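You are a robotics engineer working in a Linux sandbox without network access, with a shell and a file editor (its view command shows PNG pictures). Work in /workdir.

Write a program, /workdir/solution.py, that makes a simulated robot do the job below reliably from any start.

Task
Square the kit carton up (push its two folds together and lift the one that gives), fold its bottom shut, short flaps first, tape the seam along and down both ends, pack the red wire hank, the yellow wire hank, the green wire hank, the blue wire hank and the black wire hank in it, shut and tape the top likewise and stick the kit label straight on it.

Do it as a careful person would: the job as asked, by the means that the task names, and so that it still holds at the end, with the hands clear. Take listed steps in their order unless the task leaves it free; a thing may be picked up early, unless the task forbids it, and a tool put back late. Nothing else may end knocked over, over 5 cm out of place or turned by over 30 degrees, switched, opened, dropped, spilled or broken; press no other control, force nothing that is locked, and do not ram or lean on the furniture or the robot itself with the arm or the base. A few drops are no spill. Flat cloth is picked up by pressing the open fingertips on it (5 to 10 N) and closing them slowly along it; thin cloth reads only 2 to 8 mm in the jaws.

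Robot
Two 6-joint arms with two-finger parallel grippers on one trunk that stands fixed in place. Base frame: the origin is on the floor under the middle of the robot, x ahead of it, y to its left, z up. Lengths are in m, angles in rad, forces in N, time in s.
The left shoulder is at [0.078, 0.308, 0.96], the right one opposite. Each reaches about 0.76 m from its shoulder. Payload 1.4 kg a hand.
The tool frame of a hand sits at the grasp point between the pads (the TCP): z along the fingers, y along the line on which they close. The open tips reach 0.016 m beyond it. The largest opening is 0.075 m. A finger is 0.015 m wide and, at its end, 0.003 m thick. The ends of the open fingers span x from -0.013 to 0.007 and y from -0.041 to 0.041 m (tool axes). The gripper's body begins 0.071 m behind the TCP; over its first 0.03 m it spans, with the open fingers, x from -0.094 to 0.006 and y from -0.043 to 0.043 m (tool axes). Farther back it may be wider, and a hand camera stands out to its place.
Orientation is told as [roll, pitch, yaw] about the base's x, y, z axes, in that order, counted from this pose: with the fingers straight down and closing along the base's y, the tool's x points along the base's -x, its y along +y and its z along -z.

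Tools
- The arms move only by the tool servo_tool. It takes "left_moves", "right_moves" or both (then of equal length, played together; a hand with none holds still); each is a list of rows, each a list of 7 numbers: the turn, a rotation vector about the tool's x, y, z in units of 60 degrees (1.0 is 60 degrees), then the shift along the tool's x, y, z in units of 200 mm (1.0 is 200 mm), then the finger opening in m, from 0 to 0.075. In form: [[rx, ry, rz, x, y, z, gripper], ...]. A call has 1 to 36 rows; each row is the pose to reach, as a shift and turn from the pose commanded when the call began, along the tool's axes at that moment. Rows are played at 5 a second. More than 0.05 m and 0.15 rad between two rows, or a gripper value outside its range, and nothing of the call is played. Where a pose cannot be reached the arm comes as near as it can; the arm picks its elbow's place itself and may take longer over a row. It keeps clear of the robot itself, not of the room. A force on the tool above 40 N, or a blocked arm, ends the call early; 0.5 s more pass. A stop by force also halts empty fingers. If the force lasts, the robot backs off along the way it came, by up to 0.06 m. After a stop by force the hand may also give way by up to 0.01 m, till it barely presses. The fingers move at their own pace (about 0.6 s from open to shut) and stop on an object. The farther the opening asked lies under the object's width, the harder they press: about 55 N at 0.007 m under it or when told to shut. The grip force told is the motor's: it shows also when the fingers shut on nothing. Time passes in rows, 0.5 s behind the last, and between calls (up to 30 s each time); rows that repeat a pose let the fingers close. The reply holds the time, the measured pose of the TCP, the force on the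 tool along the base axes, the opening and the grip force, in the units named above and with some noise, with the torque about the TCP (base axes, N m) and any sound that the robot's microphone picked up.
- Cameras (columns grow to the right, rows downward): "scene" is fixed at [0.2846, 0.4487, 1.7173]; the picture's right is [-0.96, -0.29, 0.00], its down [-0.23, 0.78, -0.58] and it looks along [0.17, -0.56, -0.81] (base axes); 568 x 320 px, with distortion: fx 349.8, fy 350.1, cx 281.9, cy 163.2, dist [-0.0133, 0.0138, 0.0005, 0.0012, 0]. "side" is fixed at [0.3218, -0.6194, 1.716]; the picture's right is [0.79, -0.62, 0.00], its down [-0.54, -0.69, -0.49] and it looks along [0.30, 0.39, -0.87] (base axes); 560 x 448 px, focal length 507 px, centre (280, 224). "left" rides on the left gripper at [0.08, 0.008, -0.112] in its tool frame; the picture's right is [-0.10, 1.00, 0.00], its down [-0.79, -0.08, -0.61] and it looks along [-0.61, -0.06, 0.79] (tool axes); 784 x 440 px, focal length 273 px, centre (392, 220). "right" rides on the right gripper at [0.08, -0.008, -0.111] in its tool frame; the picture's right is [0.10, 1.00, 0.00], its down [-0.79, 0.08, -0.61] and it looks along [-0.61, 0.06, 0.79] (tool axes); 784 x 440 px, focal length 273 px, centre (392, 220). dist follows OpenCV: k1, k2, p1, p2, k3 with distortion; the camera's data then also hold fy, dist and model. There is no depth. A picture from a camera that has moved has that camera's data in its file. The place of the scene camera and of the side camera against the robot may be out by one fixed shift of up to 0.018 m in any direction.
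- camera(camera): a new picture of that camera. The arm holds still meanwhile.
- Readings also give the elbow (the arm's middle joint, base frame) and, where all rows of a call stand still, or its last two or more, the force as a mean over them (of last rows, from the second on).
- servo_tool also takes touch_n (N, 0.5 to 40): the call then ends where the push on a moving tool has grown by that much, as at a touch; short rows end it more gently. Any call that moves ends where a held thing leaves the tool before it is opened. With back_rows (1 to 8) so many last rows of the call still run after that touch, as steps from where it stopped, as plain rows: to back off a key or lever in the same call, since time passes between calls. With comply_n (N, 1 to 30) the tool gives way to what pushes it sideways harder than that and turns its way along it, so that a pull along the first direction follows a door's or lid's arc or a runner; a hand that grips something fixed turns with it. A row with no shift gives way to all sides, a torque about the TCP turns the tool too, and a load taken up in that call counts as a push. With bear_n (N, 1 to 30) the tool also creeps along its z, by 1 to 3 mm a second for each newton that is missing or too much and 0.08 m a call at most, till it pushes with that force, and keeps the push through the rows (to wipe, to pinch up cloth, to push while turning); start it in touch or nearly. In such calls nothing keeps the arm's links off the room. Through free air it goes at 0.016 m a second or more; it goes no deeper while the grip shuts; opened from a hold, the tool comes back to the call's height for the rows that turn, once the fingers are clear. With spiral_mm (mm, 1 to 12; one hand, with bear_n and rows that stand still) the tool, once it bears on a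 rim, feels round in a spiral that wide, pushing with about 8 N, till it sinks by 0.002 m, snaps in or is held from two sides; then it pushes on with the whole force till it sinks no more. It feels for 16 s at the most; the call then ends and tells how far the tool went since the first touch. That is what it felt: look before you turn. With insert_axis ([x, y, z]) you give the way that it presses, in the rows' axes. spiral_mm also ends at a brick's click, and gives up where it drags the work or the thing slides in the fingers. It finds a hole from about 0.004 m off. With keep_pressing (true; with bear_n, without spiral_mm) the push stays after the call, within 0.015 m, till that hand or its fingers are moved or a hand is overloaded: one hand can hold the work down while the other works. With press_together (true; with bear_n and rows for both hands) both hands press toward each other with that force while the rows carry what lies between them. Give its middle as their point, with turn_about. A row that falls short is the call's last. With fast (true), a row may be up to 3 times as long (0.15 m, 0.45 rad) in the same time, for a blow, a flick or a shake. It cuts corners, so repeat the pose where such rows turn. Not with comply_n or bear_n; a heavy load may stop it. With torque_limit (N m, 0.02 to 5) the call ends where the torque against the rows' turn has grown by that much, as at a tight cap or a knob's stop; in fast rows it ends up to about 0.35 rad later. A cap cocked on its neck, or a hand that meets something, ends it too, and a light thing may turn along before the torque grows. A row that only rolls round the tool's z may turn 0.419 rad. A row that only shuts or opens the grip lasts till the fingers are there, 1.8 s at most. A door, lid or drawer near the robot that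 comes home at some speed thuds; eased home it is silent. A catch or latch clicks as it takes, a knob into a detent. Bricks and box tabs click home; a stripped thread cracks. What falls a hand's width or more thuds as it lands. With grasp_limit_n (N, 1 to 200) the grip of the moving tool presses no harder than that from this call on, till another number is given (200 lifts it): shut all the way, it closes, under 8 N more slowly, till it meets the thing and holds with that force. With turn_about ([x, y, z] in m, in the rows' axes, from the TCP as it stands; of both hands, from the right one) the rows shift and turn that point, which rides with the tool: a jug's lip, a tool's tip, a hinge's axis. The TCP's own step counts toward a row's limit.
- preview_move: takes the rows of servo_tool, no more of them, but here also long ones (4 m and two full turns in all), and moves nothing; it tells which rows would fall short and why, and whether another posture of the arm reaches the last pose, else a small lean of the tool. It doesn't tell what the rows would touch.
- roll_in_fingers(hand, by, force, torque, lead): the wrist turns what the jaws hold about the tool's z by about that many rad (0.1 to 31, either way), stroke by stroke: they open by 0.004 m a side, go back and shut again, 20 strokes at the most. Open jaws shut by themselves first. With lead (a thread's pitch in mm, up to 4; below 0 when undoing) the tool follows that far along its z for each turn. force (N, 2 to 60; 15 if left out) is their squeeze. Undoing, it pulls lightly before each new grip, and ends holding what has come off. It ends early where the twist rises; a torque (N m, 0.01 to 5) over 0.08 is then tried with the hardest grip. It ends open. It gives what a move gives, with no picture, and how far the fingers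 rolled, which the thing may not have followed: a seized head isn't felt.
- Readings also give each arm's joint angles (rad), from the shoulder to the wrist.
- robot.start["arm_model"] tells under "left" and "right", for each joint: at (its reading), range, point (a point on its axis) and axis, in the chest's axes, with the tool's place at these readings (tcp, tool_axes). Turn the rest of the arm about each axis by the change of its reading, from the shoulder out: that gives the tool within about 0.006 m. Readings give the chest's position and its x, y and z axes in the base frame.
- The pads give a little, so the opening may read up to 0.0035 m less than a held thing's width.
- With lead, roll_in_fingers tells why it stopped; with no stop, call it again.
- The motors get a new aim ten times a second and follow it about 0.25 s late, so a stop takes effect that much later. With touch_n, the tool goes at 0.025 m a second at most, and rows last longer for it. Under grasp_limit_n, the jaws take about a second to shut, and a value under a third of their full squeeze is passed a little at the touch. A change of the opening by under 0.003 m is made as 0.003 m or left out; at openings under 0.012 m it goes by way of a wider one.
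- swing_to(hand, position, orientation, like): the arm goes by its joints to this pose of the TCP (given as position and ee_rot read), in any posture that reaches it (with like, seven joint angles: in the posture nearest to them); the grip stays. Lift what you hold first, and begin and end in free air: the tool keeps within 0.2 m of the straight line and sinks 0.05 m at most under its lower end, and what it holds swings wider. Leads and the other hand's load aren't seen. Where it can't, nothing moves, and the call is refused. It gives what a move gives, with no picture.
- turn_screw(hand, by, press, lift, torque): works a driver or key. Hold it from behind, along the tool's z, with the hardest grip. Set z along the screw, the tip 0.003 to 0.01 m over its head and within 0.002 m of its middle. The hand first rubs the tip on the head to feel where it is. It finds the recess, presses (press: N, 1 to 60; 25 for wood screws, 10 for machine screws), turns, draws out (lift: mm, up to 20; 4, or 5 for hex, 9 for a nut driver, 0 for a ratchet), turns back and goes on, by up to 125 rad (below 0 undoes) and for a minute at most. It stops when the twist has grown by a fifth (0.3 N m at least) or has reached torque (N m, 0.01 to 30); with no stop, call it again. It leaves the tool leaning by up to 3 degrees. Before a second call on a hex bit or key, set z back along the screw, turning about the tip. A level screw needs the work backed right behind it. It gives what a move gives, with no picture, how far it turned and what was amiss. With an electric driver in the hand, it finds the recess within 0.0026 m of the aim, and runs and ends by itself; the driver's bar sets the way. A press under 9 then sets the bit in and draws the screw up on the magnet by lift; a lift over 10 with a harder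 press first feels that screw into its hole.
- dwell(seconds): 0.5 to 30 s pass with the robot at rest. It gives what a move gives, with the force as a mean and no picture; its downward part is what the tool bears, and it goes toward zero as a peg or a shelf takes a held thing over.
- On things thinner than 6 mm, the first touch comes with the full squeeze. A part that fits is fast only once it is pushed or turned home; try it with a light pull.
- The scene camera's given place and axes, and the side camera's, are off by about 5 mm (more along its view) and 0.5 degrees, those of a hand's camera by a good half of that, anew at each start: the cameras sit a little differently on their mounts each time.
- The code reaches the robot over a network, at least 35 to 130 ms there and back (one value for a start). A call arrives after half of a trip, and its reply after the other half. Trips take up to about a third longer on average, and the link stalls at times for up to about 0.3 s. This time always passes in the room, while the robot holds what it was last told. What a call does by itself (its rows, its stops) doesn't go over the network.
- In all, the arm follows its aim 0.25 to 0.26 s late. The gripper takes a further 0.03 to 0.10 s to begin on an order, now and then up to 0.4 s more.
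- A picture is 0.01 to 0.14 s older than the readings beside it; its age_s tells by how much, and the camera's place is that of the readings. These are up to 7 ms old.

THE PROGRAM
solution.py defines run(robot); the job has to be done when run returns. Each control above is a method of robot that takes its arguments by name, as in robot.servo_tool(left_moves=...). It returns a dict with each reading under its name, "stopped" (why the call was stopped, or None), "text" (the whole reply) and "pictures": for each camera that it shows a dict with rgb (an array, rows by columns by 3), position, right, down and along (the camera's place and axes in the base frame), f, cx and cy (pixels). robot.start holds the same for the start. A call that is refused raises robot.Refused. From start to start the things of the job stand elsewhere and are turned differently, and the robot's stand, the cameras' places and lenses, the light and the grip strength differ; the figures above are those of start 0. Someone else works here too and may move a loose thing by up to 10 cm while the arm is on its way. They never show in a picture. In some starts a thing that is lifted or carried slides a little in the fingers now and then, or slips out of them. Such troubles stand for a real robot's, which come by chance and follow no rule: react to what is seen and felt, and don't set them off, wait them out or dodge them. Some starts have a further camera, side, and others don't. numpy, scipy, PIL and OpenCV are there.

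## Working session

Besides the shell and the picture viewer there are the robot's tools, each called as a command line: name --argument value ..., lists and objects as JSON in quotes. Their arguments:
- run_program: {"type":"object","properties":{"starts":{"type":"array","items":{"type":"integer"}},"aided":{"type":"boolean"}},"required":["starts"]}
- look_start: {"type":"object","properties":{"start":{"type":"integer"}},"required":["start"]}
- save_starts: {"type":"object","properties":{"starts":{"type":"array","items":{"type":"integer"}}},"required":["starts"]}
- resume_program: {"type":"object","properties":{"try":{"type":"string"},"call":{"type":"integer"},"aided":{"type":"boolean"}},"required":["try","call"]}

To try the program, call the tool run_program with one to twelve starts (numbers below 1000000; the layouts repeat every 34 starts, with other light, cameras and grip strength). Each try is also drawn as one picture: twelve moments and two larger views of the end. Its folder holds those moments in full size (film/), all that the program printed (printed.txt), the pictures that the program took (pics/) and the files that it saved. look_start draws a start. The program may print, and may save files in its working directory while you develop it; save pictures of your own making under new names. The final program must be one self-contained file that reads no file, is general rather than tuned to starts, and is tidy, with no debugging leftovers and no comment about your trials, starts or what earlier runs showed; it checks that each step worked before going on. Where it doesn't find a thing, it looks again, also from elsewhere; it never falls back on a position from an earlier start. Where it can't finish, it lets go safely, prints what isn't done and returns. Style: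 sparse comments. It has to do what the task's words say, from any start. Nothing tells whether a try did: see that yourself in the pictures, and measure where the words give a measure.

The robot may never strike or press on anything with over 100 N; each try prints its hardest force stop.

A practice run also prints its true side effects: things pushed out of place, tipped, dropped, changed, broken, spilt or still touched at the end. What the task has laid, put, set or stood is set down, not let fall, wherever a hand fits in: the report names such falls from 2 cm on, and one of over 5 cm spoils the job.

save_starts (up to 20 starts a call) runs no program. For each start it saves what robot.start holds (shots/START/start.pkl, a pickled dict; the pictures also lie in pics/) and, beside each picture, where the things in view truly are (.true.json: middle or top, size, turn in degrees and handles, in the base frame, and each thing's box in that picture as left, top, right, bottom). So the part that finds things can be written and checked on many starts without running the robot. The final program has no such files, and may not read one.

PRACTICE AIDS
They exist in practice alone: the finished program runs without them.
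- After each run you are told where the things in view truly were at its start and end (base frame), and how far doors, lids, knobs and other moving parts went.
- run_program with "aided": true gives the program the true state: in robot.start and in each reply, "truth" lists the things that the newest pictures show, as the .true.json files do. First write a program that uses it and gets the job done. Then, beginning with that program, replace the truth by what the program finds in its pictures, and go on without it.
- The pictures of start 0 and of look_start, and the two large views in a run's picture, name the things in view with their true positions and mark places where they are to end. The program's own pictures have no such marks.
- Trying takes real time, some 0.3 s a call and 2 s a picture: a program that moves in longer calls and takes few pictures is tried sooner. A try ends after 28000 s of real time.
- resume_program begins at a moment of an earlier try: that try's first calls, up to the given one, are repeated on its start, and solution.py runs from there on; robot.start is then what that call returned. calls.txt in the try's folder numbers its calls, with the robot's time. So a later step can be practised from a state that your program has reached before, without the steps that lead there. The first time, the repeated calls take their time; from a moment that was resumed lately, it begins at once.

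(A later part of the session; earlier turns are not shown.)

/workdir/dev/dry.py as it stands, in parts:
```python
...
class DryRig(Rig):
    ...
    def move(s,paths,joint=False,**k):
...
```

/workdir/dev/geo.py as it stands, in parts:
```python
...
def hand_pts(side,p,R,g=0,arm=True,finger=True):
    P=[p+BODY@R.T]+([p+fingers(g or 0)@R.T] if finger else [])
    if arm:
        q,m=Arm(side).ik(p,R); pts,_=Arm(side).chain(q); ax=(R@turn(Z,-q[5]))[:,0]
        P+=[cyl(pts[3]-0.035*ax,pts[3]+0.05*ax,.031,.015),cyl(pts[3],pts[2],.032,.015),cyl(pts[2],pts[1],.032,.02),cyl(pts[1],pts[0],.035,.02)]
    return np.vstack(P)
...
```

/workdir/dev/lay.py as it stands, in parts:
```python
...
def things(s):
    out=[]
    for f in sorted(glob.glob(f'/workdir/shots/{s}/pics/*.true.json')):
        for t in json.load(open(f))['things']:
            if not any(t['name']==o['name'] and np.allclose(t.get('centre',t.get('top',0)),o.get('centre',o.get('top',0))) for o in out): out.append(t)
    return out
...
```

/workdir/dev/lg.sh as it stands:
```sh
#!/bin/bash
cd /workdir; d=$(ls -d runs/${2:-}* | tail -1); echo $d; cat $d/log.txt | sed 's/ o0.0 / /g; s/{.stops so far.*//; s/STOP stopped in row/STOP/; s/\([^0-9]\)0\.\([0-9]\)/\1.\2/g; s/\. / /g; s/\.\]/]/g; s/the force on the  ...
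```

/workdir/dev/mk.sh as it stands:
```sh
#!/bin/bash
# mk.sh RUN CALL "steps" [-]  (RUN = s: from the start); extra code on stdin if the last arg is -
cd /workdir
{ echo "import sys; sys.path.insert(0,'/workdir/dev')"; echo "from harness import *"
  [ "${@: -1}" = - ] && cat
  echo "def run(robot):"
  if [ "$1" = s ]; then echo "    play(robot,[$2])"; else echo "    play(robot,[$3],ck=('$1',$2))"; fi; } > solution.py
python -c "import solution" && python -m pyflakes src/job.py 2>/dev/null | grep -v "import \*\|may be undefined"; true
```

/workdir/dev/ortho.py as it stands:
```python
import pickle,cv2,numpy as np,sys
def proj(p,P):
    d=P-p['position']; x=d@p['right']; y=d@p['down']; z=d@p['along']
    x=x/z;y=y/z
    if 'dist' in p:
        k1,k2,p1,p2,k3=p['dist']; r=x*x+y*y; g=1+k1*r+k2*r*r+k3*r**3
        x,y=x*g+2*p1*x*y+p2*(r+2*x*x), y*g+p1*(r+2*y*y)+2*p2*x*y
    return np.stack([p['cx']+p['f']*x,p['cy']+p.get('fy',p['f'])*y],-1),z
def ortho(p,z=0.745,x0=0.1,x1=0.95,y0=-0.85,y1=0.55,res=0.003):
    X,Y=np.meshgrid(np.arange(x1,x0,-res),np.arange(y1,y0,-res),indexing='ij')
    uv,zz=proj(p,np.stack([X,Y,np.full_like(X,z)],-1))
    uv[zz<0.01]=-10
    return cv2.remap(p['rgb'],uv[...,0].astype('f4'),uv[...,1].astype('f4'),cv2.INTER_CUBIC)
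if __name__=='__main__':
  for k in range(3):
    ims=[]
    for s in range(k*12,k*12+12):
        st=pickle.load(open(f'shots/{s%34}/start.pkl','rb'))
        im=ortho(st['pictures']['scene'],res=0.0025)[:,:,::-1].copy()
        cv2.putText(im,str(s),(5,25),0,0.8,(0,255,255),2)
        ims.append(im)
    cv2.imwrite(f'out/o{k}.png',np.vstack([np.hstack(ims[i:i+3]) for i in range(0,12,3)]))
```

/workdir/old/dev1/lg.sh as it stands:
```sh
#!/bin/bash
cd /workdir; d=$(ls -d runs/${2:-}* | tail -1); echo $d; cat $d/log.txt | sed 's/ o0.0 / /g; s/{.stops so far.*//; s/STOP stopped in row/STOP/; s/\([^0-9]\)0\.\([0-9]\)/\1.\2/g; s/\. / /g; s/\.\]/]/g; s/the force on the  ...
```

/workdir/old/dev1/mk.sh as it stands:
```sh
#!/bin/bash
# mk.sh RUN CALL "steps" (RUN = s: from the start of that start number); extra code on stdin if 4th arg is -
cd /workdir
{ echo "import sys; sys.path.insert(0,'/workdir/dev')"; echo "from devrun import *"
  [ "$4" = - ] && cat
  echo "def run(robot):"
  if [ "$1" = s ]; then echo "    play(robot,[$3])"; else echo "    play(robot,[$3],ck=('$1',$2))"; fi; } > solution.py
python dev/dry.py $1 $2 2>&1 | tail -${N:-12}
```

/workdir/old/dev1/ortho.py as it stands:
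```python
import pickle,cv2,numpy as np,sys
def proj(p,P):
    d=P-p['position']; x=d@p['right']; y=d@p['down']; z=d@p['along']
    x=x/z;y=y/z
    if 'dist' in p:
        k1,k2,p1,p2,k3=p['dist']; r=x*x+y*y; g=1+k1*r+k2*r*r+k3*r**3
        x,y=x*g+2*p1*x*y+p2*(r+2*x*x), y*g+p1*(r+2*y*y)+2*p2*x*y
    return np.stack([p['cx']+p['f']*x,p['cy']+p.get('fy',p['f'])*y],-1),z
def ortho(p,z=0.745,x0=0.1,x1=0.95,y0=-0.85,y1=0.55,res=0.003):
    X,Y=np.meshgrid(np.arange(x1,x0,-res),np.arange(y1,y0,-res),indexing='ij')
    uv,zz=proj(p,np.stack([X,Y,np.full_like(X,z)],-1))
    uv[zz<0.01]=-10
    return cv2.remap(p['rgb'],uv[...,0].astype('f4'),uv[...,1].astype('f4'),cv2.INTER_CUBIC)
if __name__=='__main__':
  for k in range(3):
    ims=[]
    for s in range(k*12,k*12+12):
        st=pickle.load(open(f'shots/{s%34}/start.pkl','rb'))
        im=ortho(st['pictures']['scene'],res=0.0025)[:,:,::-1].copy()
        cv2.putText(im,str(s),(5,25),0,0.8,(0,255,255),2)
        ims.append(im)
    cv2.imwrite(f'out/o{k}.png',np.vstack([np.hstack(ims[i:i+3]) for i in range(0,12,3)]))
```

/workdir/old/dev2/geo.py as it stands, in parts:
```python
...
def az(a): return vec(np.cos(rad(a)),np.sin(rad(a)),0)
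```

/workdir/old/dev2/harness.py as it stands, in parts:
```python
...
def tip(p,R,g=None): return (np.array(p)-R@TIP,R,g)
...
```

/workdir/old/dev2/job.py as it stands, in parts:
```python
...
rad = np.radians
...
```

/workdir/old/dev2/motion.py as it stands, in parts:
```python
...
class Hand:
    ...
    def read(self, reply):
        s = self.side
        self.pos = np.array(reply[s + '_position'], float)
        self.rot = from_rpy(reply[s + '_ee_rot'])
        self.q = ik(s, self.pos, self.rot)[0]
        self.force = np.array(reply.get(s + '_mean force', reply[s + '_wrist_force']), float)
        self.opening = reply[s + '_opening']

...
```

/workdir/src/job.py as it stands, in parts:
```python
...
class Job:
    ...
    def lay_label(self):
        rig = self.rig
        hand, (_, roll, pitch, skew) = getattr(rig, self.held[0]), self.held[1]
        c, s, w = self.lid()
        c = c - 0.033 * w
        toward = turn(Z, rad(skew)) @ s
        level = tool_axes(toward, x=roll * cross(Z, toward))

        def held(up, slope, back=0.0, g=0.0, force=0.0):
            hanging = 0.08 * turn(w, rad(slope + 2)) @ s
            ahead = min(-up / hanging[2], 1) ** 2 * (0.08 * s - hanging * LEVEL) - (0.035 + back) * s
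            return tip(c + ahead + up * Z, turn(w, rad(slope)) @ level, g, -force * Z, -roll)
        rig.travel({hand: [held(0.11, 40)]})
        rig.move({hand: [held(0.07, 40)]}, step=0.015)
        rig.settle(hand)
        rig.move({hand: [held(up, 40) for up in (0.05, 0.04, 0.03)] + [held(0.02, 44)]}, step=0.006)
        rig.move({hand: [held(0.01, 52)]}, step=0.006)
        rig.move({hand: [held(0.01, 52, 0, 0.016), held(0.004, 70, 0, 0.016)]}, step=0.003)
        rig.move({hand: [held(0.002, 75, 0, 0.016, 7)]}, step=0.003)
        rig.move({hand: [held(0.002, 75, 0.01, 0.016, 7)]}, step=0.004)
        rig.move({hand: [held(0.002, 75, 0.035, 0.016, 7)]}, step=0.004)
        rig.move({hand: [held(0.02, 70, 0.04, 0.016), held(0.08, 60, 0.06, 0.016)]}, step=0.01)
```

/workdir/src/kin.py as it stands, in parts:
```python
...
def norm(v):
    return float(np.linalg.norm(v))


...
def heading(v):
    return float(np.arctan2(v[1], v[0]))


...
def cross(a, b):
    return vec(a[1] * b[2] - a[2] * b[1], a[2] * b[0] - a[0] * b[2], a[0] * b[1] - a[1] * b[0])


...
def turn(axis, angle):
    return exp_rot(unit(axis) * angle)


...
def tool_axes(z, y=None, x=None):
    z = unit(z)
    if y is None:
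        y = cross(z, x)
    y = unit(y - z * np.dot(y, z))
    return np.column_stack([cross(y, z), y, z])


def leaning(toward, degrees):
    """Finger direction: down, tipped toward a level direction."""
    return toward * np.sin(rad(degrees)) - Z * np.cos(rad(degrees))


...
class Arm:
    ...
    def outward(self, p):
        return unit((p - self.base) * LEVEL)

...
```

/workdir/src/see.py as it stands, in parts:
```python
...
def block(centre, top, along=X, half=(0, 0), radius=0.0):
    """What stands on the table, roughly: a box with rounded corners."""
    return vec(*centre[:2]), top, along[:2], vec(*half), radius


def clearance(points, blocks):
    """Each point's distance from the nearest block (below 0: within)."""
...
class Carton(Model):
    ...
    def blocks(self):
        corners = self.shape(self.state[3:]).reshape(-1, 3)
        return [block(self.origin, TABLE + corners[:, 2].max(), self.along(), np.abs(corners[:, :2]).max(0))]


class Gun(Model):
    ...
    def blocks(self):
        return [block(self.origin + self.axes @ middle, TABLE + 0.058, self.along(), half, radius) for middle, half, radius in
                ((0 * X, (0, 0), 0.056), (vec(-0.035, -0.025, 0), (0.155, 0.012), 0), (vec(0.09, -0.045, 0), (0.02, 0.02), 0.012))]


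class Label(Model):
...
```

View /workdir/out/a.png

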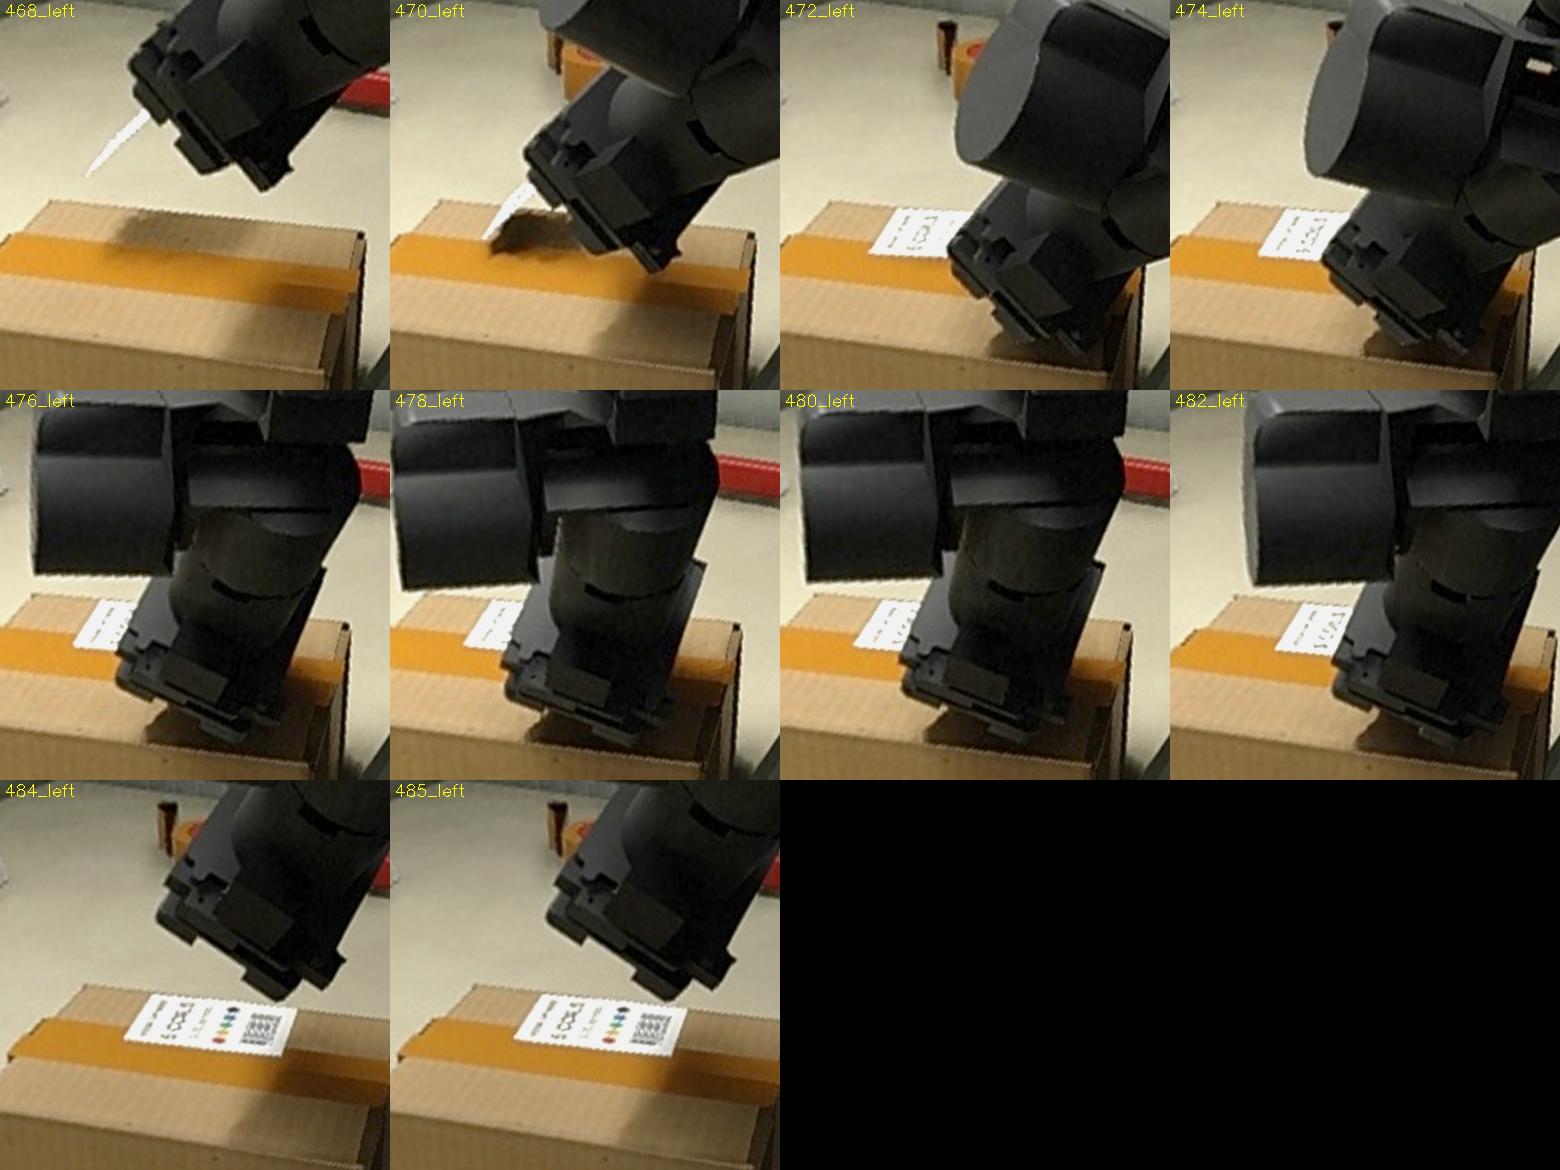

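```bash
cd /workdir; python - <<'E'
s=open('src/job.py').read()
i=s.index("        rig.move({hand: [held(up, 40) for up in (0.05, 0.04, 0.03)]")
s=s[:i]+'''        rig.move({hand: [held(up, 40) for up in (0.05, 0.04)] + [held(0.028, 44), held(0.018, 52)]}, step=0.006)
        rig.move({hand: [held(0.01, 62)]}, step=0.006)
        rig.move({hand: [held(0.01, 62, 0, 0.016), held(0.008, 80, 0, 0.016)]}, step=0.003)
        for up, back in ((0.012, 0.004), (0.018, 0.008), (0.025, 0.012), (0.035, 0.016), (0.05, 0.02), (0.08, 0.02)):
            rig.move({hand: [held(up, 80, back + (0.08 - 0.08 * np.cos(rad(82))) * min(up / 0.079, 1) ** 2, 0.016)]}, step=0.003)
'''
open('src/job.py','w').write(s)
E
dev/mk.sh 078_start3 466 "(watch,'lay_label','right'),'lay_label',snap"
```

```text
(no output)
```

resume_program --try "078_start3" --call 466 --aided true

```text
start 3: the program ran to its end; ended at 759 s after 25 calls; force stops 0; side effects: none; picture: runs/085_start3/film.png
truly, at the start (base frame, m): kit carton middle [0.485, -0.277, 0.742], turned -57.0 degrees; wire hank middle [0.402, -0.073, 0.753], turned -22.0 degrees; kit carton inside top [0.452, -0.298, 0.813], turned -57.0 degrees; wire hank middle [0.43, 0.107, 0.753], turned -36.0 degrees; wire hank middle [0.642, 0.151, 0.753], turned 54.0 degrees; wire hank middle [0.525, 0.229, 0.753], turned 86.0 degrees; wire hank middle [0.505, 0.007, 0.753], turned 0.0 degrees; kit label middle [0.631, -0.012, 0.815], turned -65.0 degrees; kit carton left bottom flap middle [0.404, -0.294, 0.748], turned to 0.0 degrees (shut 90.0, open 0.0); kit carton left wall middle [0.469, -0.252, 0.748], turned to 2.0 degrees (shut 90.0, open 0.0); kit carton front bottom flap middle [0.417, -0.321, 0.742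], turned to 0.0 degrees (shut 90.0, open 0.0); kit carton left top flap middle [0.533, -0.209, 0.748], turned to 0.0 degrees (shut 90.0, open 0.0); kit carton front top flap middle [0.553, -0.232, 0.742], turned to 0.0 degrees (shut 90.0, open 0.0); kit carton back bottom flap middle [0.494, -0.438, 0.751], turned to 0.0 degrees (shut 90.0, open 0.0); kit carton back wall middle [0.562, -0.394, 0.751], turned to 178.0 degrees (shut 90.0, open 0.0); kit carton back top flap middle [0.63, -0.349, 0.751], turned to 0.0 degrees (shut 90.0, open 0.0)
truly, at the end (base frame, m): kit carton middle [0.466, -0.196, 0.787], turned -164.0 degrees; kit label middle [0.464, -0.161, 0.835], turned -72.0 degrees; kit carton right top flap middle [0.384, -0.146, 0.829], turned to 90.0 degrees (shut 90.0, open 0.0); kit carton front top flap middle [0.456, -0.162, 0.833], turned to 90.3 degrees (shut 90.0, open 0.0); kit carton back top flap middle [0.44, -0.092, 0.833], turned to 89.7 degrees (shut 90.0, open 0.0); kit carton right wall middle [0.35, -0.155, 0.788], turned to 91.6 degrees (shut 90.0, open 0.0); kit carton left top flap middle [0.511, -0.107, 0.829], turned to 90.0 degrees (shut 90.0, open 0.0); kit carton back wall middle [0.43, -0.057, 0.788], turned to 88.4 degrees (shut 90.0, open 0.0); kit carton left wall middle [0.545, -0.098, 0.788], turned to 91.6 degrees (shut 90.0, open 0.0); label feeder middle [0.666, 0.003, 0.777], turned -65.0 degrees
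truly, parts that move: kit carton left bottom flap turns from 90 (shut) to 0 (open) degrees: 0 at the start, 0 to 0 on the way, 0 at the end; kit carton left wall turns from 90 (shut) to 0 (open) degrees: 2 at the start, 2 to 91.6 on the way, 91.6 at the end; kit carton front bottom flap turns from 90 (shut) to 0 (open) degrees: 0 at the start, 0 to 89.9 on the way, 89.9 at the end; kit carton left top flap turns from 90 (shut) to 0 (open) degrees: 0 at the start, 0 to 90 on the way, 90 at the end; kit carton front top flap turns from 90 (shut) to 0 (open) degrees: 0 at the start, 0 to 90.3 on the way, 90.3 at the end; kit carton back bottom flap turns from 90 (shut) to 0 (open) degrees: 0 at the start, 0 to 89.9 on the way, 89.9 at the end; kit carton back wall turns from 90 (shut) to 0 (open) degrees: 178 at the start, 88.4 to 178 on the way, 88.4 at the end; kit carton back top flap turns from 90 (shut) to 0 (open) degrees: 0 at the start, 0 to 89.8 on the way, 89.7 at the end
```

```bash
cd /workdir; dev/lg.sh; python dev/crop.py 085 0.42 -0.17 0.85 0.06 4 right
```

```text
runs/085_start3
== watch lay_label right
== lay_label
#467 t738.6 lay_label:592  R[.423 -.166 .955] F[6 7 -0] o.0003 e[0 1 -1][0 0 0]  | FTF=90 KBF=90 KTF=90 LTF=90 LW=92 RTF=90 RW=92 C[.457, -.202, .787] yaw-165.0 tilt90
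#468 cam right  | FBF=90
#469 t740.1 lay_label:593  R[.422 -.166 .914] F[-1 2 4] o.0003 e[-1 1 -1][-1 0 0]
#471 t743.3 lay_label:595  R[.411 -.169 .869] F[-4 -6 2] o.0003 e[3 2 3][1 -1 0]  | C[.454, -.201, .787] yaw-165.0 tilt90
#473 t744.6 lay_label:596  R[.417 -.167 .871] F[-5 -4 3] o.0003 e[8 4 11][0 -4 0]  | C[.456, -.201, .787] yaw-165.0 tilt90
#475 t746.8 lay_label:597  R[.421 -.167 .861] F[-8 -7 2] o.0163 e[1 0 1][0 0 0]  | C[.466, -.196, .787] yaw-164.0 tilt90
#477 t748.3 lay_label:599  R[.413 -.169 .86 ] F[8 6 -2] o.0163 e[-2 0 -5][0 1 0]
#479 t749.9 lay_label:599  R[.409 -.17 .867] F[8 6 -3] o.0163 e[-2 0 -4][0 1 0]
#481 t751.4 lay_label:599  R[.406 -.171 .873] F[7 5 -2] o.0163 e[-2 0 -5][0 1 0]
#483 t753.2 lay_label:599  R[.402 -.172 .883] F[7 6 -3] o.0163 e[-2 0 -4][0 1 0]
#485 t755.3 lay_label:599  R[.4 -.172 .901] F[1 -0 -4] o.0163 e[0 1 -2][0 0 0]
#487 t758.5 lay_label:599  R[.399 -.173 .93 ] F[1 -0 -5] o.0163 e[-1 0 -3][0 0 0]
== snap
```

View /workdir/out/a.png

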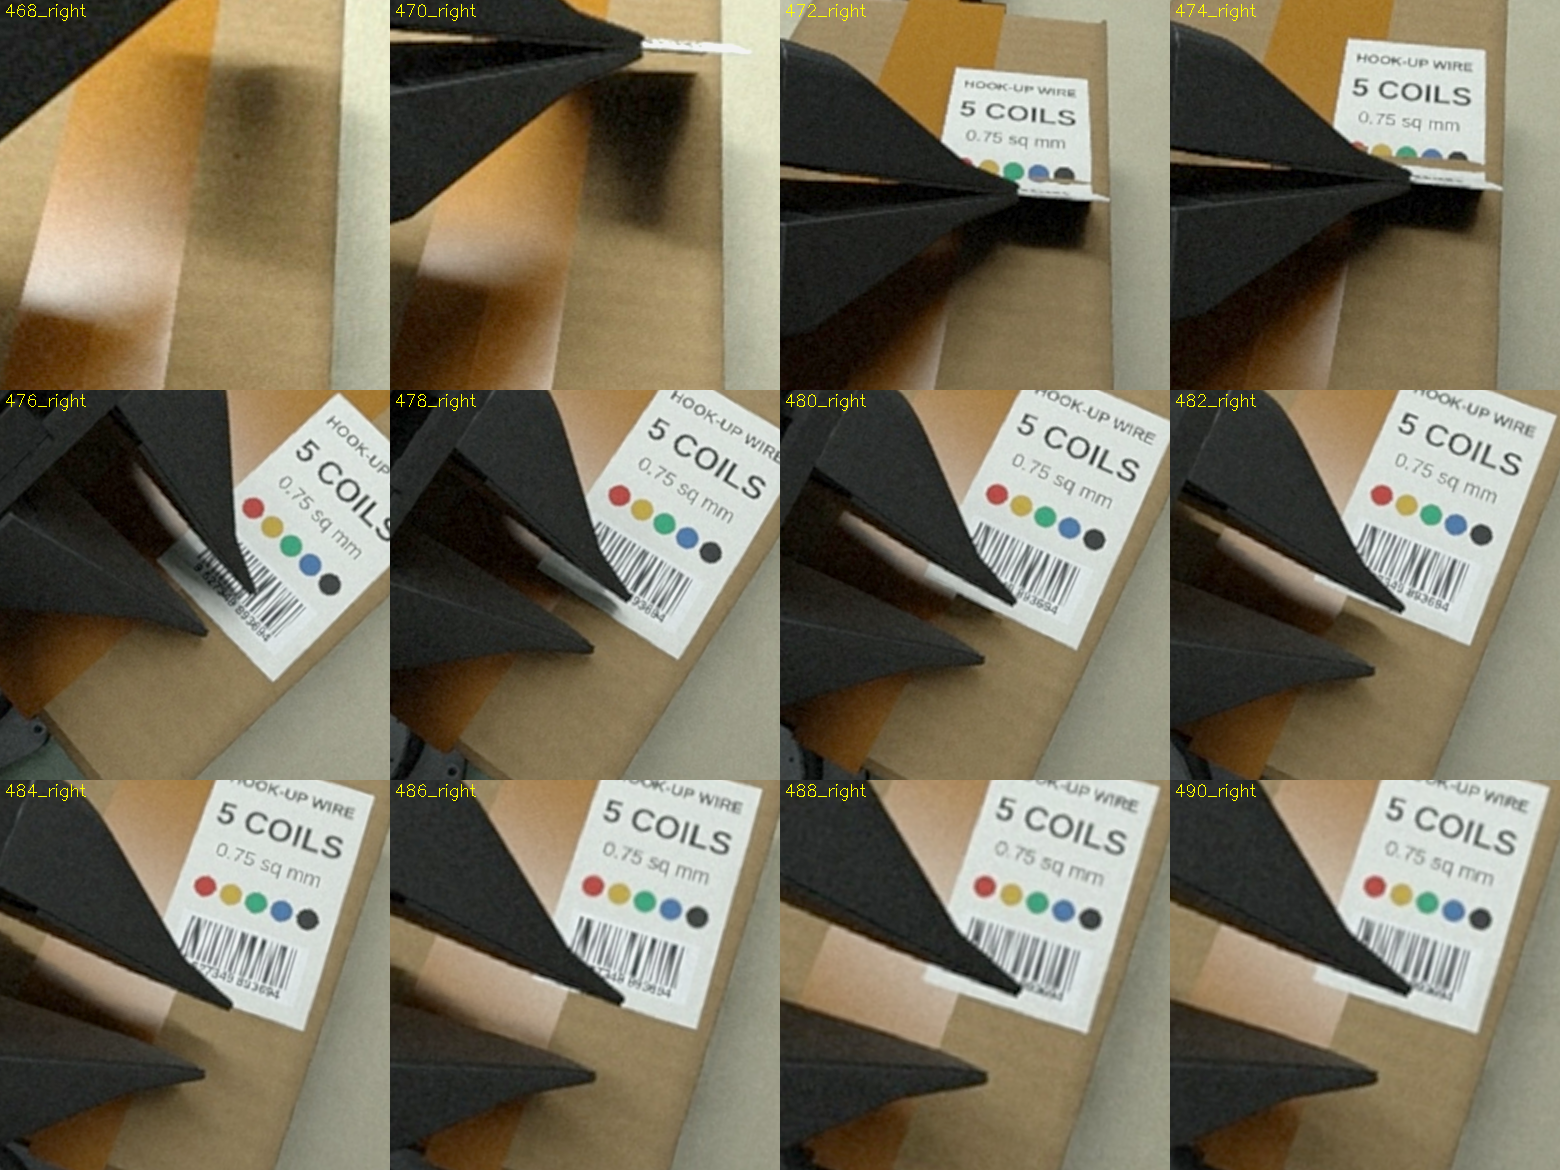

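```bash
cd /workdir; cat dev/t33.py; cat dev/t25.py; cat dev/dry.py; cat dev/t32.py; ls shots | wc -l
```

```text
from geo import *
from lay import things
def hold(d,pitch,skew,roll):
    d=turn(Z,rad(skew))@d; return tool_axes(leaning(d,90-pitch),x=roll*cross(Z,d))
HP=np.vstack([BODY,fingers(.024)])[::3]
for s in range(34):
    t=[t for t in things(s) if t['name']=='kit label'][0]; d=az(rad(t['yaw']+90)); p=vec(*t['centre'])-.033*d
    lab=Label(*t['centre'][:2],heading(d))
    c=vec(.46,-.14,.836) if s!=10 else vec(.44,-.26,.836); sd=turn(Z,-rad(15))@Arm('right').outward(c); o=f"{s} {p[:2].round(2)} {t['yaw']+90:.0f} "
    B=[block(c,.836,sd,(.1,.07)),lab.blocks()[0]]; opts=[]
    for side in SIDES:
        A=Arm(side)
        for roll in(1,-1):
          for pitch in(15,25,35,45,55):
            for skew in(-30,-15,0,15,30):
              R=hold(d,pitch,skew,roll)
              m1=min(A.ik(*tip(p-k*R[:,2]+u*Z,R)[:2])[1] for k,u in((0,0),(.03,0),(.02,.06)))
              if m1<.05: continue
              m2=min(A.ik(*tip(c-k*sd+u*Z,hold(sd,max(pitch,30),skew,roll))[:2])[1] for k,u in((.03,0.005),(.07,0.02),(.03,.08)))
              if m2<.05: continue
              P=hand_pts(side,*tip(p,R)[:2],.024)[::3]; g=clearance(P[np.linalg.norm(P-p,axis=1)>.04],B).min()
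              if g>.01: opts.append((pitch+abs(skew)*.5,f'{side[0]}{roll:+d} p{pitch} s{skew} {m1*100:.0f}/{m2*100:.0f}/{g*1000:.0f}'))
    print(o,' | '.join(x[1] for x in sorted(opts)[:3]))
from lay import *
r=lambda p:f"{p[0]*100:.0f},{p[1]*100:.0f}"
for s in range(34):
    th=things(s); f=lambda n:[t for t in th if n in t['name']]
    o=f'{s} '
    for c in [t for t in th if t['name']=='kit carton'][:1]:
        u=np.array([np.cos(np.radians(c['yaw'])),np.sin(np.radians(c['yaw']))]); o+=f"C {r(np.array(c['centre'][:2])+.0715*u)} {round(c['yaw'])}"
    for g in f('gun')[:1]: o+=f" G {r(g['centre'])} {round(g['yaw'])}"
    for l in [t for t in th if t['name']=='kit label'][:1]: o+=f" L {r(l['centre'])} {round(l['yaw'])+90}"
    print(o,'H',' '.join(r(t['centre']) for t in f('hank')))
print(set(t['name'] for s in range(34) for t in things(s)))
print([t for t in things(20) if 'hank' in t['name']][0]); print([t for t in things(20) if 'label' in t['name']])
"""Ideal robot and eyes: reach and clearance of the steps."""
from geo import *
import types,io,contextlib
ST=pickle.load(open('/workdir/shots/20/start.pkl','rb'))
class DryRig(Rig):
    def __init__(s):
        super().__init__(types.SimpleNamespace(start=ST)); s.poses=[]; s.limit=None
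        for h in s.hands: h.p=h.pos=vec(.3,.3*h.sign,1.02); h.R=h.rot=DOWN
    def call(s,*a,**k): return {}
    def settle(s,*a,**k): pass
    def travel(s,paths,**k): return s.move(paths,joint=True)
    def move(s,paths,joint=False,**k):
        w=where()
        for i in range(max(map(len,paths.values()))):
            cur={h:(h.p,h.R,h.g,0) for h in s.hands}
            nxt={h:(*(o if n is None else n for o,n in zip(cur[h],paths[h][i][:3])),0) if h in paths and i<len(paths[h]) else cur[h] for h in cur}
            far=max(steps_between(cur[h],nxt[h],.08,.5) for h in cur)>1
            for t in((.5,1) if far and not joint else (1,)):
                b={h:blend(cur[h],nxt[h],t)[:3] for h in cur}; b={h:(p,h.arm.eased(p,R),g) if h in paths else (p,R,g) for h,(p,R,g) in b.items()}
                s.poses.append((w,{h.side:b[h] for h in b},{h.side:(h.arm.ik(*b[h][:2])[1],np.degrees(norm(log_rot(b[h][1].T@blend(cur[h],nxt[h],t)[1])))) for h in paths}))
            for h in paths:
                h.p,h.R=b[h][:2]; h.g=h.opening=nxt[h][2]; h.pos,h.rot=h.p,h.R
                if s.limit and h.side=='left' and 'squeeze' in w:
                    c,u=s.limit; h.pos=h.pos-u*max(0,(tip_of(h)-c)@u+.172)
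        return True
def dry(carton,spot,steps):
    job=Job(DryRig()); job.spot=at_height(spot,TABLE); job.eyes.carton=carton; job.eyes.see_carton=lambda g,*a,**k:setattr(job.eyes,'carton',g) or True
    job.eyes.gun=Gun(.5,-.52,.1); job.rig.limit=carton.origin,carton.axes[:,0]
    with contextlib.redirect_stdout(io.StringIO()):
        for st in steps:
            name,*args=st if isinstance(st,tuple) else (st,); getattr(job,name)(*args)
    return job
def worst(job,side=None):
    m=[(v[0],v[1],w,h) for w,b,ms in job.rig.poses for h,v in ms.items() if side in(None,h)]
    return min(m)[0],max(x[1] for x in m),min(m)[2:],max(m,key=lambda x:x[1])[2:]
def chart(title,make,xs=np.arange(.33,.52,.03),ys=np.arange(-.08,-.33,-.04)):
    print(title,' y:',ys.round(2)); why={}
    for x in xs[::-1]:
        o=f'{x:.2f} '
        for y in ys:
            m,e,w,w2=worst(make(vec(x,y,TABLE))); o+=f' {m*100:4.0f}/{e:<3.0f}'
            if m<0: why[w]=why.get(w,0)+1
        print(o)
    print(why)
def detail(job,below=.03):
    for w,b,ms in job.rig.poses:
        for h,(m,e) in ms.items():
            if m<below or e>8: print('  ',w,h,b[h][0],Arm(h).ik(*b[h][:2])[0].round(2),round(m,2),round(e))
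from geo import *
A=Arm('right')
def at(c,s,along,up,tilt,grip=GRIP,hand=GUN_HAND):
    e1,e2=leaning(s,tilt),leaning(s,tilt+90); G=np.column_stack([e1,e2,cross(e1,e2)])
    return c+along*s+(.012+up)*Z-G@(ROLLER-grip),G@hand
far=[(.13,-.06,17),(.112,-.025,20),(.115,.012,25),(.13,.02,28)]; near_=[(-.075,0,46),(-.127,.002,50),(-.124,-.03,50),(-.112,-.078,50),(-.135,-.072,38),(-.135,.03,30)]
if __name__=='__main__':
  for name,z in(('inverted',.904),('upright',.836)):
    print(name,'far margin/near margin/wrist-shoulder; cols delta'); ds=(0,-7,-14,-21,-28,-35)
    for rho in(.39,.41,.43,.45,.47):
        o=f'{rho} '
        for d in ds:
            c=at_height(A.base,z)+rho*az(rad(22)); s=az(rad(22+d))
            mf=min(A.ik(*at(c,s,*p))[1] for p in far); qs=[A.ik(*at(c,s,*p)) for p in near_]
            dist=min(norm((A.chain(q)[0][3]-A.base)[:2]) for q,m in qs)
            o+=f' {d}:{mf*100:3.0f}/{min(m for q,m in qs)*100:3.0f}/{dist*1000:3.0f}'
        print(o)
  c=vec(.437,-.144,.836); s=az(rad(10))
  for p in far+near_: q,m=A.ik(*at(c,s,*p)); print(p,q.round(2),A.chain(q)[0][3],A.chain(q)[0][1])
34
```

```bash
cd /workdir/dev; cat lay.py; cat > t35.py <<'E'
from geo import *
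from lay import things
def hold(d,pitch,skew,roll):
    d=turn(Z,rad(skew))@d; return tool_axes(leaning(d,90-pitch),x=roll*cross(Z,d))
for s in range(34):
    t=[t for t in things(s) if t['name']=='kit label'][0]; d=az(rad(t['yaw']+90)); p=vec(*t['centre'])-.033*d
    lab=Label(*t['centre'][:2],heading(d))
    c=vec(.46,-.14,.836) if s!=10 else vec(.44,-.26,.836); sd=turn(Z,-rad(15))@Arm('right').outward(c); o=f"{s} {p[:2].round(2)} {t['yaw']+90:.0f} "
    w=cross(Z,sd)
    B=[block(c,.836,sd,(.1,.07)),lab.blocks()[0]]; opts=[]
    for side in SIDES:
        A=Arm(side)
        for roll in(1,-1):
          for pitch in(15,25,35,45,55):
            for skew in(-45,-30,-15,0,15,30):
              R=hold(d,pitch,skew,roll)
              m1=min(A.ik(*tip(p-k*R[:,2]+u*Z,R)[:2])[1] for k,u in((0,0),(.03,0),(.02,.06)))
              if m1<.05: continue
              ms=[A.ik(*tip(c-k*sd+u*Z+SIDES[side]*.031*w,turn(w,rad(sl))@hold(sd,0,skew,roll))[:2])[1] for k,u,sl in((.02,.1,40),(.035,.017,42),(.035,0.012,80))]
              m2=min(ms)
              if m2<.05: continue
              P=hand_pts(side,*tip(p,R)[:2],.024)[::3]; g=clearance(P[np.linalg.norm(P-p,axis=1)>.04],B).min()
              if g>.008: opts.append((pitch+abs(skew)*.8,f'{side[0]}{roll:+d} p{pitch} s{skew} {m1*100:.0f}/{m2*100:.0f}/{g*1000:.0f}'))
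    print(o,' | '.join(x[1] for x in sorted(opts)[:3]))
E
python t35.py; python t25.py | head -34
```

```text
import json,glob,numpy as np,cv2,pickle,sys
sys.path.insert(0,'/workdir/dev')
from ortho import ortho
def things(s):
    out=[]
    for f in sorted(glob.glob(f'/workdir/shots/{s}/pics/*.true.json')):
        for t in json.load(open(f))['things']:
            if not any(t['name']==o['name'] and np.allclose(t.get('centre',t.get('top',0)),o.get('centre',o.get('top',0))) for o in out): out.append(t)
    return out
if __name__=='__main__':
  for k,rng in enumerate((range(0,18),range(18,34))):
    ims=[]
    for s in rng:
        st=pickle.load(open(f'/workdir/shots/{s}/start.pkl','rb')); res=0.004
        P=st['pictures']; im=ortho(P['scene'],x0=0.12,x1=0.92,y0=-0.8,y1=0.6,res=res)
        for n in('side','right'):
            if n in P:
                o=ortho(P[n],x0=0.12,x1=0.92,y0=-0.8,y1=0.6,res=res); m=im.sum(2)==0; im[m]=o[m]
        im=im[:,:,::-1].copy(); px=lambda x,y:(int((0.6-y)/res),int((0.92-x)/res))
        for t in things(s):
            if 'hank' in t['name']: cv2.circle(im,px(*t['centre'][:2]),9,(255,0,255),1)
        cv2.drawMarker(im,px(0.44,-0.15),(0,0,255),0,12); cv2.drawMarker(im,px(0.44,0),(255,0,0),0,8)
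        cv2.putText(im,str(s)+('s' if 'side' in P else ''),(3,18),0,0.6,(0,255,255),2); ims.append(im)
    while len(ims)%4: ims.append(ims[0]*0)
    cv2.imwrite(f'/workdir/out/l{k}.png',np.vstack([np.hstack(ims[i:i+4]) for i in range(0,len(ims),4)]))
0 [ 0.6  -0.07] 18  
1 [0.53 0.17] 0  r+1 p15 s0 9/38/45 | r-1 p15 s0 5/52/43 | r+1 p15 s15 29/43/35
2 [0.59 0.11] 7  r+1 p15 s0 28/38/45 | r-1 p15 s0 34/52/43 | r+1 p25 s0 16/38/45
3 [ 0.6  -0.03] 25  r-1 p35 s-15 77/66/12 | r-1 p55 s0 50/52/9 | r-1 p45 s-15 66/66/15
4 [ 0.59 -0.01] -2  r-1 p35 s0 62/52/28 | l+1 p15 s-30 41/55/30 | r-1 p45 s0 39/52/40
5 [0.55 0.07] -8  r+1 p15 s0 8/38/45 | r-1 p15 s0 44/52/43 | r-1 p25 s0 34/52/42
6 [0.6  0.02] 25  r-1 p35 s0 61/52/25 | r-1 p45 s0 63/52/32 | r-1 p35 s-15 70/66/28
7 [0.51 0.24] 13  r+1 p15 s0 22/38/45 | r+1 p25 s0 7/38/45 | r+1 p15 s15 36/43/35
8 [0.55 0.05] -25  l+1 p15 s-15 22/11/47 | r+1 p15 s15 6/43/35 | r-1 p15 s15 47/42/37
9 [0.57 0.11] -24  l+1 p15 s-15 20/11/47 | r-1 p15 s15 9/42/45 | l+1 p25 s-15 32/11/46
10 [ 0.48 -0.06] -9  r+1 p15 s0 11/23/39 | r-1 p15 s0 49/34/29 | r-1 p25 s0 61/34/31
11 [0.51 0.05] -8  r-1 p15 s0 43/52/36 | r-1 p25 s0 56/52/38 | l+1 p15 s-15 13/11/47
12 [0.49 0.22] -34  l+1 p15 s-15 7/11/47
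13 [0.62 0.  ] 27  r-1 p45 s0 57/52/14 | r-1 p35 s-15 70/66/28 | r+1 p55 s0 33/38/18
14 [0.56 0.05] 9  r+1 p15 s0 32/38/16 | r+1 p25 s0 22/38/16 | r-1 p25 s0 81/52/8
15 [0.48 0.07] 0  r+1 p15 s0 11/38/45 | r-1 p15 s0 50/52/41 | r-1 p25 s0 62/52/42
16 [0.57 0.03] 4  l+1 p15 s-15 45/11/27 | r+1 p15 s-15 9/22/27 | r-1 p15 s-15 49/66/19
17 [0.67 0.06] -21  l+1 p15 s-15 42/11/47 | r+1 p15 s15 23/43/35 | l+1 p25 s-15 37/11/46
18 [ 0.61 -0.14] 7  
19 [0.57 0.13] -7  r+1 p15 s0 5/38/45 | l+1 p15 s-15 16/11/47 | r+1 p15 s15 27/43/35
20 [0.57 0.14] -6  r+1 p15 s0 6/38/45 | l+1 p15 s-15 14/11/47 | r+1 p15 s15 27/43/35
21 [0.56 0.22] -17  l+1 p15 s-15 12/11/47 | l+1 p25 s-15 25/11/46 | l+1 p15 s-30 13/55/42
22 [0.69 0.08] 28  r-1 p15 s0 29/52/30 | r+1 p25 s0 26/38/15 | r-1 p25 s0 21/52/42
23 [0.54 0.07] -6  r+1 p15 s0 8/38/45 | r-1 p15 s0 49/52/43 | r-1 p25 s0 44/52/42
24 [0.6 0. ] 6  r-1 p35 s0 71/52/28 | l+1 p15 s-30 46/55/20 | r-1 p15 s-30 19/48/24
25 [0.57 0.28] -25  l+1 p15 s-15 15/11/47
26 [0.49 0.06] -10  r-1 p15 s0 37/52/43 | r-1 p25 s0 51/52/42 | r+1 p15 s15 20/43/35
27 [0.51 0.09] 4  r+1 p15 s0 20/38/45 | r-1 p15 s0 61/52/41 | r+1 p25 s0 5/38/45
28 [0.55 0.11] -8  r-1 p15 s0 18/52/43 | r-1 p25 s0 8/52/42 | l+1 p15 s-15 14/11/47
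29 [0.57 0.15] 13  r+1 p15 s0 30/38/45 | r-1 p15 s0 38/52/43 | r+1 p25 s0 20/38/45
30 [0.52 0.11] -1  r+1 p15 s0 11/38/45 | r-1 p15 s0 52/52/43 | r-1 p25 s0 42/52/42
31 [0.5 0.1] -4  r-1 p15 s0 46/52/43 | r-1 p25 s0 47/52/42 | r+1 p15 s15 27/43/35
32 [ 0.55 -0.02] -28  r-1 p15 s0 29/52/15 | r-1 p25 s0 28/52/18 | l+1 p15 s-15 33/11/33
33 [0.45 0.22] -24  l+1 p25 s-15 14/11/46 | r+1 p15 s30 5/53/23 | r-1 p15 s30 13/40/39
0 C 52,-37 -66 L 63,-6 18 H 51,4 52,19 44,3 43,-8 66,9
1  L 56,17 0 H 36,21 46,17 37,36 46,8 46,26
2 C 47,-28 -104 L 62,12 7 H 39,0 41,10 48,22 51,6 36,19
3 C 52,-34 -57 L 63,-1 25 H 40,-7 43,11 64,15 52,23 50,1
4 C 51,-34 -45 L 62,-1 -2 H 41,-8 44,23 39,9 50,-7 58,14
5 C 54,-21 4 L 59,6 -8 H 32,-7 47,17 38,8 50,-0 33,19
6 C 50,-25 -99 L 63,3 25 H 52,12 42,11 38,28 51,2 35,-7
7 C 43,-22 -88 L 54,24 13 H 63,7 36,14 42,23 38,5 52,11
8 C 39,-30 -93 L 58,4 -25 H 34,-7 48,-2 34,16 51,18 33,5
9 C 49,-19 -86 L 60,10 -24 H 39,4 38,14 44,31 49,18 55,29
10 C 41,-25 -5 L 51,-7 -9 H 32,-3 29,9 43,22 42,-6 52,5
11 C 33,-24 -100 L 54,5 -8 H 24,29 36,13 35,23 34,-2 52,21
12 C 42,-27 -101 L 52,20 -34 H 37,14 24,2 24,32 39,-2 26,16
13 C 46,-28 -104 L 64,2 27 H 50,-2 40,0 44,20 55,6 66,-11
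14 C 41,-41 -129 L 60,6 9 H 45,-12 48,3 48,12 35,9 30,-0
15 C 40,-25 -90 L 51,7 0 H 26,-4 29,6 39,21 47,-4 40,8
16 C 45,-28 -86 L 60,3 4 H 46,-4 47,17 63,21 50,26 49,7
17 C 49,-31 -96 L 70,5 -21 H 42,2 55,7 57,19 41,-8 51,-4
18 C 49,-36 -101 L 64,-14 7 H 38,18 43,-3 40,8 50,-13 54,8
19 C 50,-30 -76 L 60,13 -7 H 40,-3 52,17 40,8 55,-1 37,22
20 C 51,-20 -83 L 60,13 -6 H 65,-3 38,32 45,22 30,-1 44,10
21 C 36,-18 -88 L 59,22 -17 H 32,5 36,35 46,29 49,13 37,22
22 C 51,-23 -120 L 72,10 28 H 51,32 72,-4 43,22 56,13 46,11
23 C 42,-30 -88 L 57,7 -6 H 28,-6 60,-13 35,13 36,-4 47,14
24 C 54,-26 -78 L 63,0 6 H 37,-6 68,16 53,2 38,7 49,15
25 C 51,-20 -7 L 60,27 -25 H 42,12 37,20 46,35 53,12 50,26
26 C 45,-30 -80 L 52,6 -10 H 32,-5 40,7 28,23 43,-4 29,12
27 C 42,-22 -98 L 54,9 4 H 28,16 28,8 33,27 41,5 30,0
28 C 44,-24 -100 L 58,10 -8 H 40,3 31,10 42,28 48,-0 50,16
29 C 49,-25 -101 L 60,15 13 H 39,-1 46,19 38,11 51,-0 65,-1
30 C 46,-14 -59 L 55,11 -1 H 27,7 38,24 50,25 35,15 28,31
31 C 46,-18 -115 L 54,9 -4 H 30,-3 33,14 36,33 44,12 49,27
32 C 41,-38 -88 L 58,-4 -28 H 41,-15 30,20 42,-2 44,12 31,-8
33 C 36,-17 -79 L 48,20 -24 H 31,8 31,35 30,19 53,4 40,24
```

```bash
cd /workdir; ls runs | tr '\n' ' '; cat dev/vis.py | head -60; ls dev out | tr '\n' ' '
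```

```text
003_start0 004_start30 005_start9 006_start9 007_start20 008_start20 009_start20 010_start20 011_start20 012_start20 013_start20 014_start20 015_start20 016_start20 017_start20 018_start20 019_start20 020_start20 021_start20 022_start20 023_start20 024_start20 025_start20 026_start20 027_start20 028_start20 029_start20 030_start20 031_start20 032_start20 033_start20 034_start20 035_start20 036_start20 037_start20 038_start20 039_start20 040_start14 040_start20 040_start3 040_start7 041_start20 042_start20 043_start20 044_start20 045_start20 046_start20 047_start20 048_start20 049_start20 050_start20 051_start20 052_start20 053_start20 054_start20 055_start20 056_start20 057_start20 058_start20 059_start20 060_start20 061_start20 062_start20 063_start20 064_start20 065_start20 066_start0 066_start29 066_start31 066_start33 066_start6 067_start0 067_start1 067_start14 067_start5 068_start15 068_start3 068_start5 069_start3 070_start3 071_start3 072_start3 073_start3 074_start3 075_start3 076_start3 077_start3 078_start3 079_start3 080_start3 081_start3 082_start3 083_start3 084_start3 085_start3 import sys; sys.path.insert(0,'/workdir/src')
from see import *
import pickle,glob,os,json
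np.set_printoptions(precision=3,suppress=True,linewidth=200)
def load(f): return dict(pickle.load(open(f[:-3]+'pkl','rb')),rgb=cv2.imread(f)[:,:,::-1])
def replies(run):
    f=open(sorted(glob.glob(f'/workdir/runs/{run}*'))[0]+'/replies.pkl','rb')
    while True:
        try: yield pickle.load(f)
        except EOFError: return
def overlay(V,rgb,models,size=390,pad=1.35,wire=True):
    P=np.vstack([p for m in models for p in m.parts(m.state)]); uv=V.project(P); lo,hi=np.clip(uv.min(0),0,V.size),np.clip(uv.max(0),0,V.size); c=(lo+hi)/2; k=size/max((hi-lo).max()*pad,40)
    M=np.array([[k,0,size/2-k*c[0]],[0,k,size/2-k*c[1]]]); im=cv2.warpAffine(cv2.convertScaleAbs(rgb[:,:,::-1],alpha=190/V.tint[2]),M,(size,size),flags=cv2.INTER_CUBIC)
    px=lambda q:np.clip((q-c)*k*16+size*8,-1e6,1e6).round().astype('i4')
    for m in models:
        if wire:
            for p in m.parts(m.state): cv2.polylines(im,[cv2.convexHull(px(V.project(p)))],True,(255,80,0),1,16,4)
        for e in m.outline(V,3)[1]: cv2.circle(im,tuple(map(int,px(e))),20,(0,255,0),-1,16,4)
    cv2.putText(im,getattr(V,'tag',V.name),(3,14),0,.5,(0,255,255),1); return im
def grid(ims,cols=4,name='a'):
    ims=list(ims)
    while len(ims)%cols: ims.append(ims[0]*0)
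    cv2.imwrite(f'/workdir/out/{name}.png',np.vstack([np.hstack(ims[i:i+cols]) for i in range(0,len(ims),cols)]))
def survey_views(run):
    """eyes and views of a run's survey, from its first checkpoint"""
    import harness,types
    d=sorted(glob.glob(f'/workdir/runs/{run}*'))[0]; s=int(d.split('start')[-1])
    st=pickle.load(open(f'/workdir/shots/{s%34}/start.pkl','rb')); job=harness.Job(Rig(types.SimpleNamespace(start=st)))
    n=min(int(os.path.basename(f)[2:-4]) for f in glob.glob(d+'/ck*.pkl')); harness.restore(job,(run,n))
    rs={r[0]:r for r in replies(run)}; shots=[(k,p,0) for k,p in st['pictures'].items()] if s<34 else []
    for f in sorted(glob.glob(d+'/c[0-9]*.jpg')):
        k=int(os.path.basename(f)[1:4]); c=f.split('_')[-1][:-4]
        if k<=n: shots.append((c,load(f),BACKLASH*np.sign(rs[k][4][c]['slack']) if c in SIDES else 0))
    return job,shots,[job.eyes.view(*sh) for sh in shots]
def top(a): 
    a=np.asarray(a,'f4'); a=a if a.ndim==3 else np.dstack([a]*3)
    return cv2.resize(np.clip(a[::-1,::-1]*255,0,255).astype('u1'),None,fx=1.5,fy=1.5,interpolation=0)
def at_call(run,n):
    """job restored from the last checkpoint before call n, and the view of picture n"""
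    import harness,types
    d=sorted(glob.glob(f'/workdir/runs/{run}*'))[0]
    job=harness.Job(Rig(types.SimpleNamespace(start=pickle.load(open('/workdir/shots/0/start.pkl','rb')))))
    cks=sorted(int(os.path.basename(f)[2:-4]) for f in glob.glob(d+'/ck*.pkl')); harness.restore(job,(run,max([k for k in cks if k<=n] or cks[:1])))
    return job
def view_of(job,run,n):
    d=sorted(glob.glob(f'/workdir/runs/{run}*'))[0]; f=glob.glob(d+f'/c{n:03d}_*.jpg')[0]; c=f.split('_')[-1][:-4]; p=load(f)
    r=[r for r in replies(run) if r[0]==n][0]; V=job.eyes.view(c,p,BACKLASH*np.sign(r[4][c]['slack']) if c in SIDES else 0); V.rgb=p['rgb']; V.truth=r[3].get('truth'); V.tag=f'{n} {c}'; return V
def maskpic(V):
    im=np.zeros((*V.bright.shape,3),'u1')
    for k,c in dict(bare=(200,200,200),card=(60,120,190),white=(255,255,255),slate=(120,80,60),black=(70,0,70),red=(0,0,255),yellow=(0,220,220),green=(0,200,0),blue=(255,80,0)).items(): im[V.masks[k]]=c
    return im
dev: __pycache__ crop.py dry.py geo.py gunerr.py harness.py lay.py lg.sh mk.sh ortho.py sheet.py t15.py t16.py t17.py t18.py t19.py t20.py t21.py t22.py t23.py t24.py t25.py t26.py t27.py t28.py t29.py t30.py t31.py t32.py t33.py t34.py t35.py vis.py  out: a.png b.png c.png g.png g0.png g29.png g31.png g33.png g6.png l0.png l1.png o0.png o1.png o2.png 
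```

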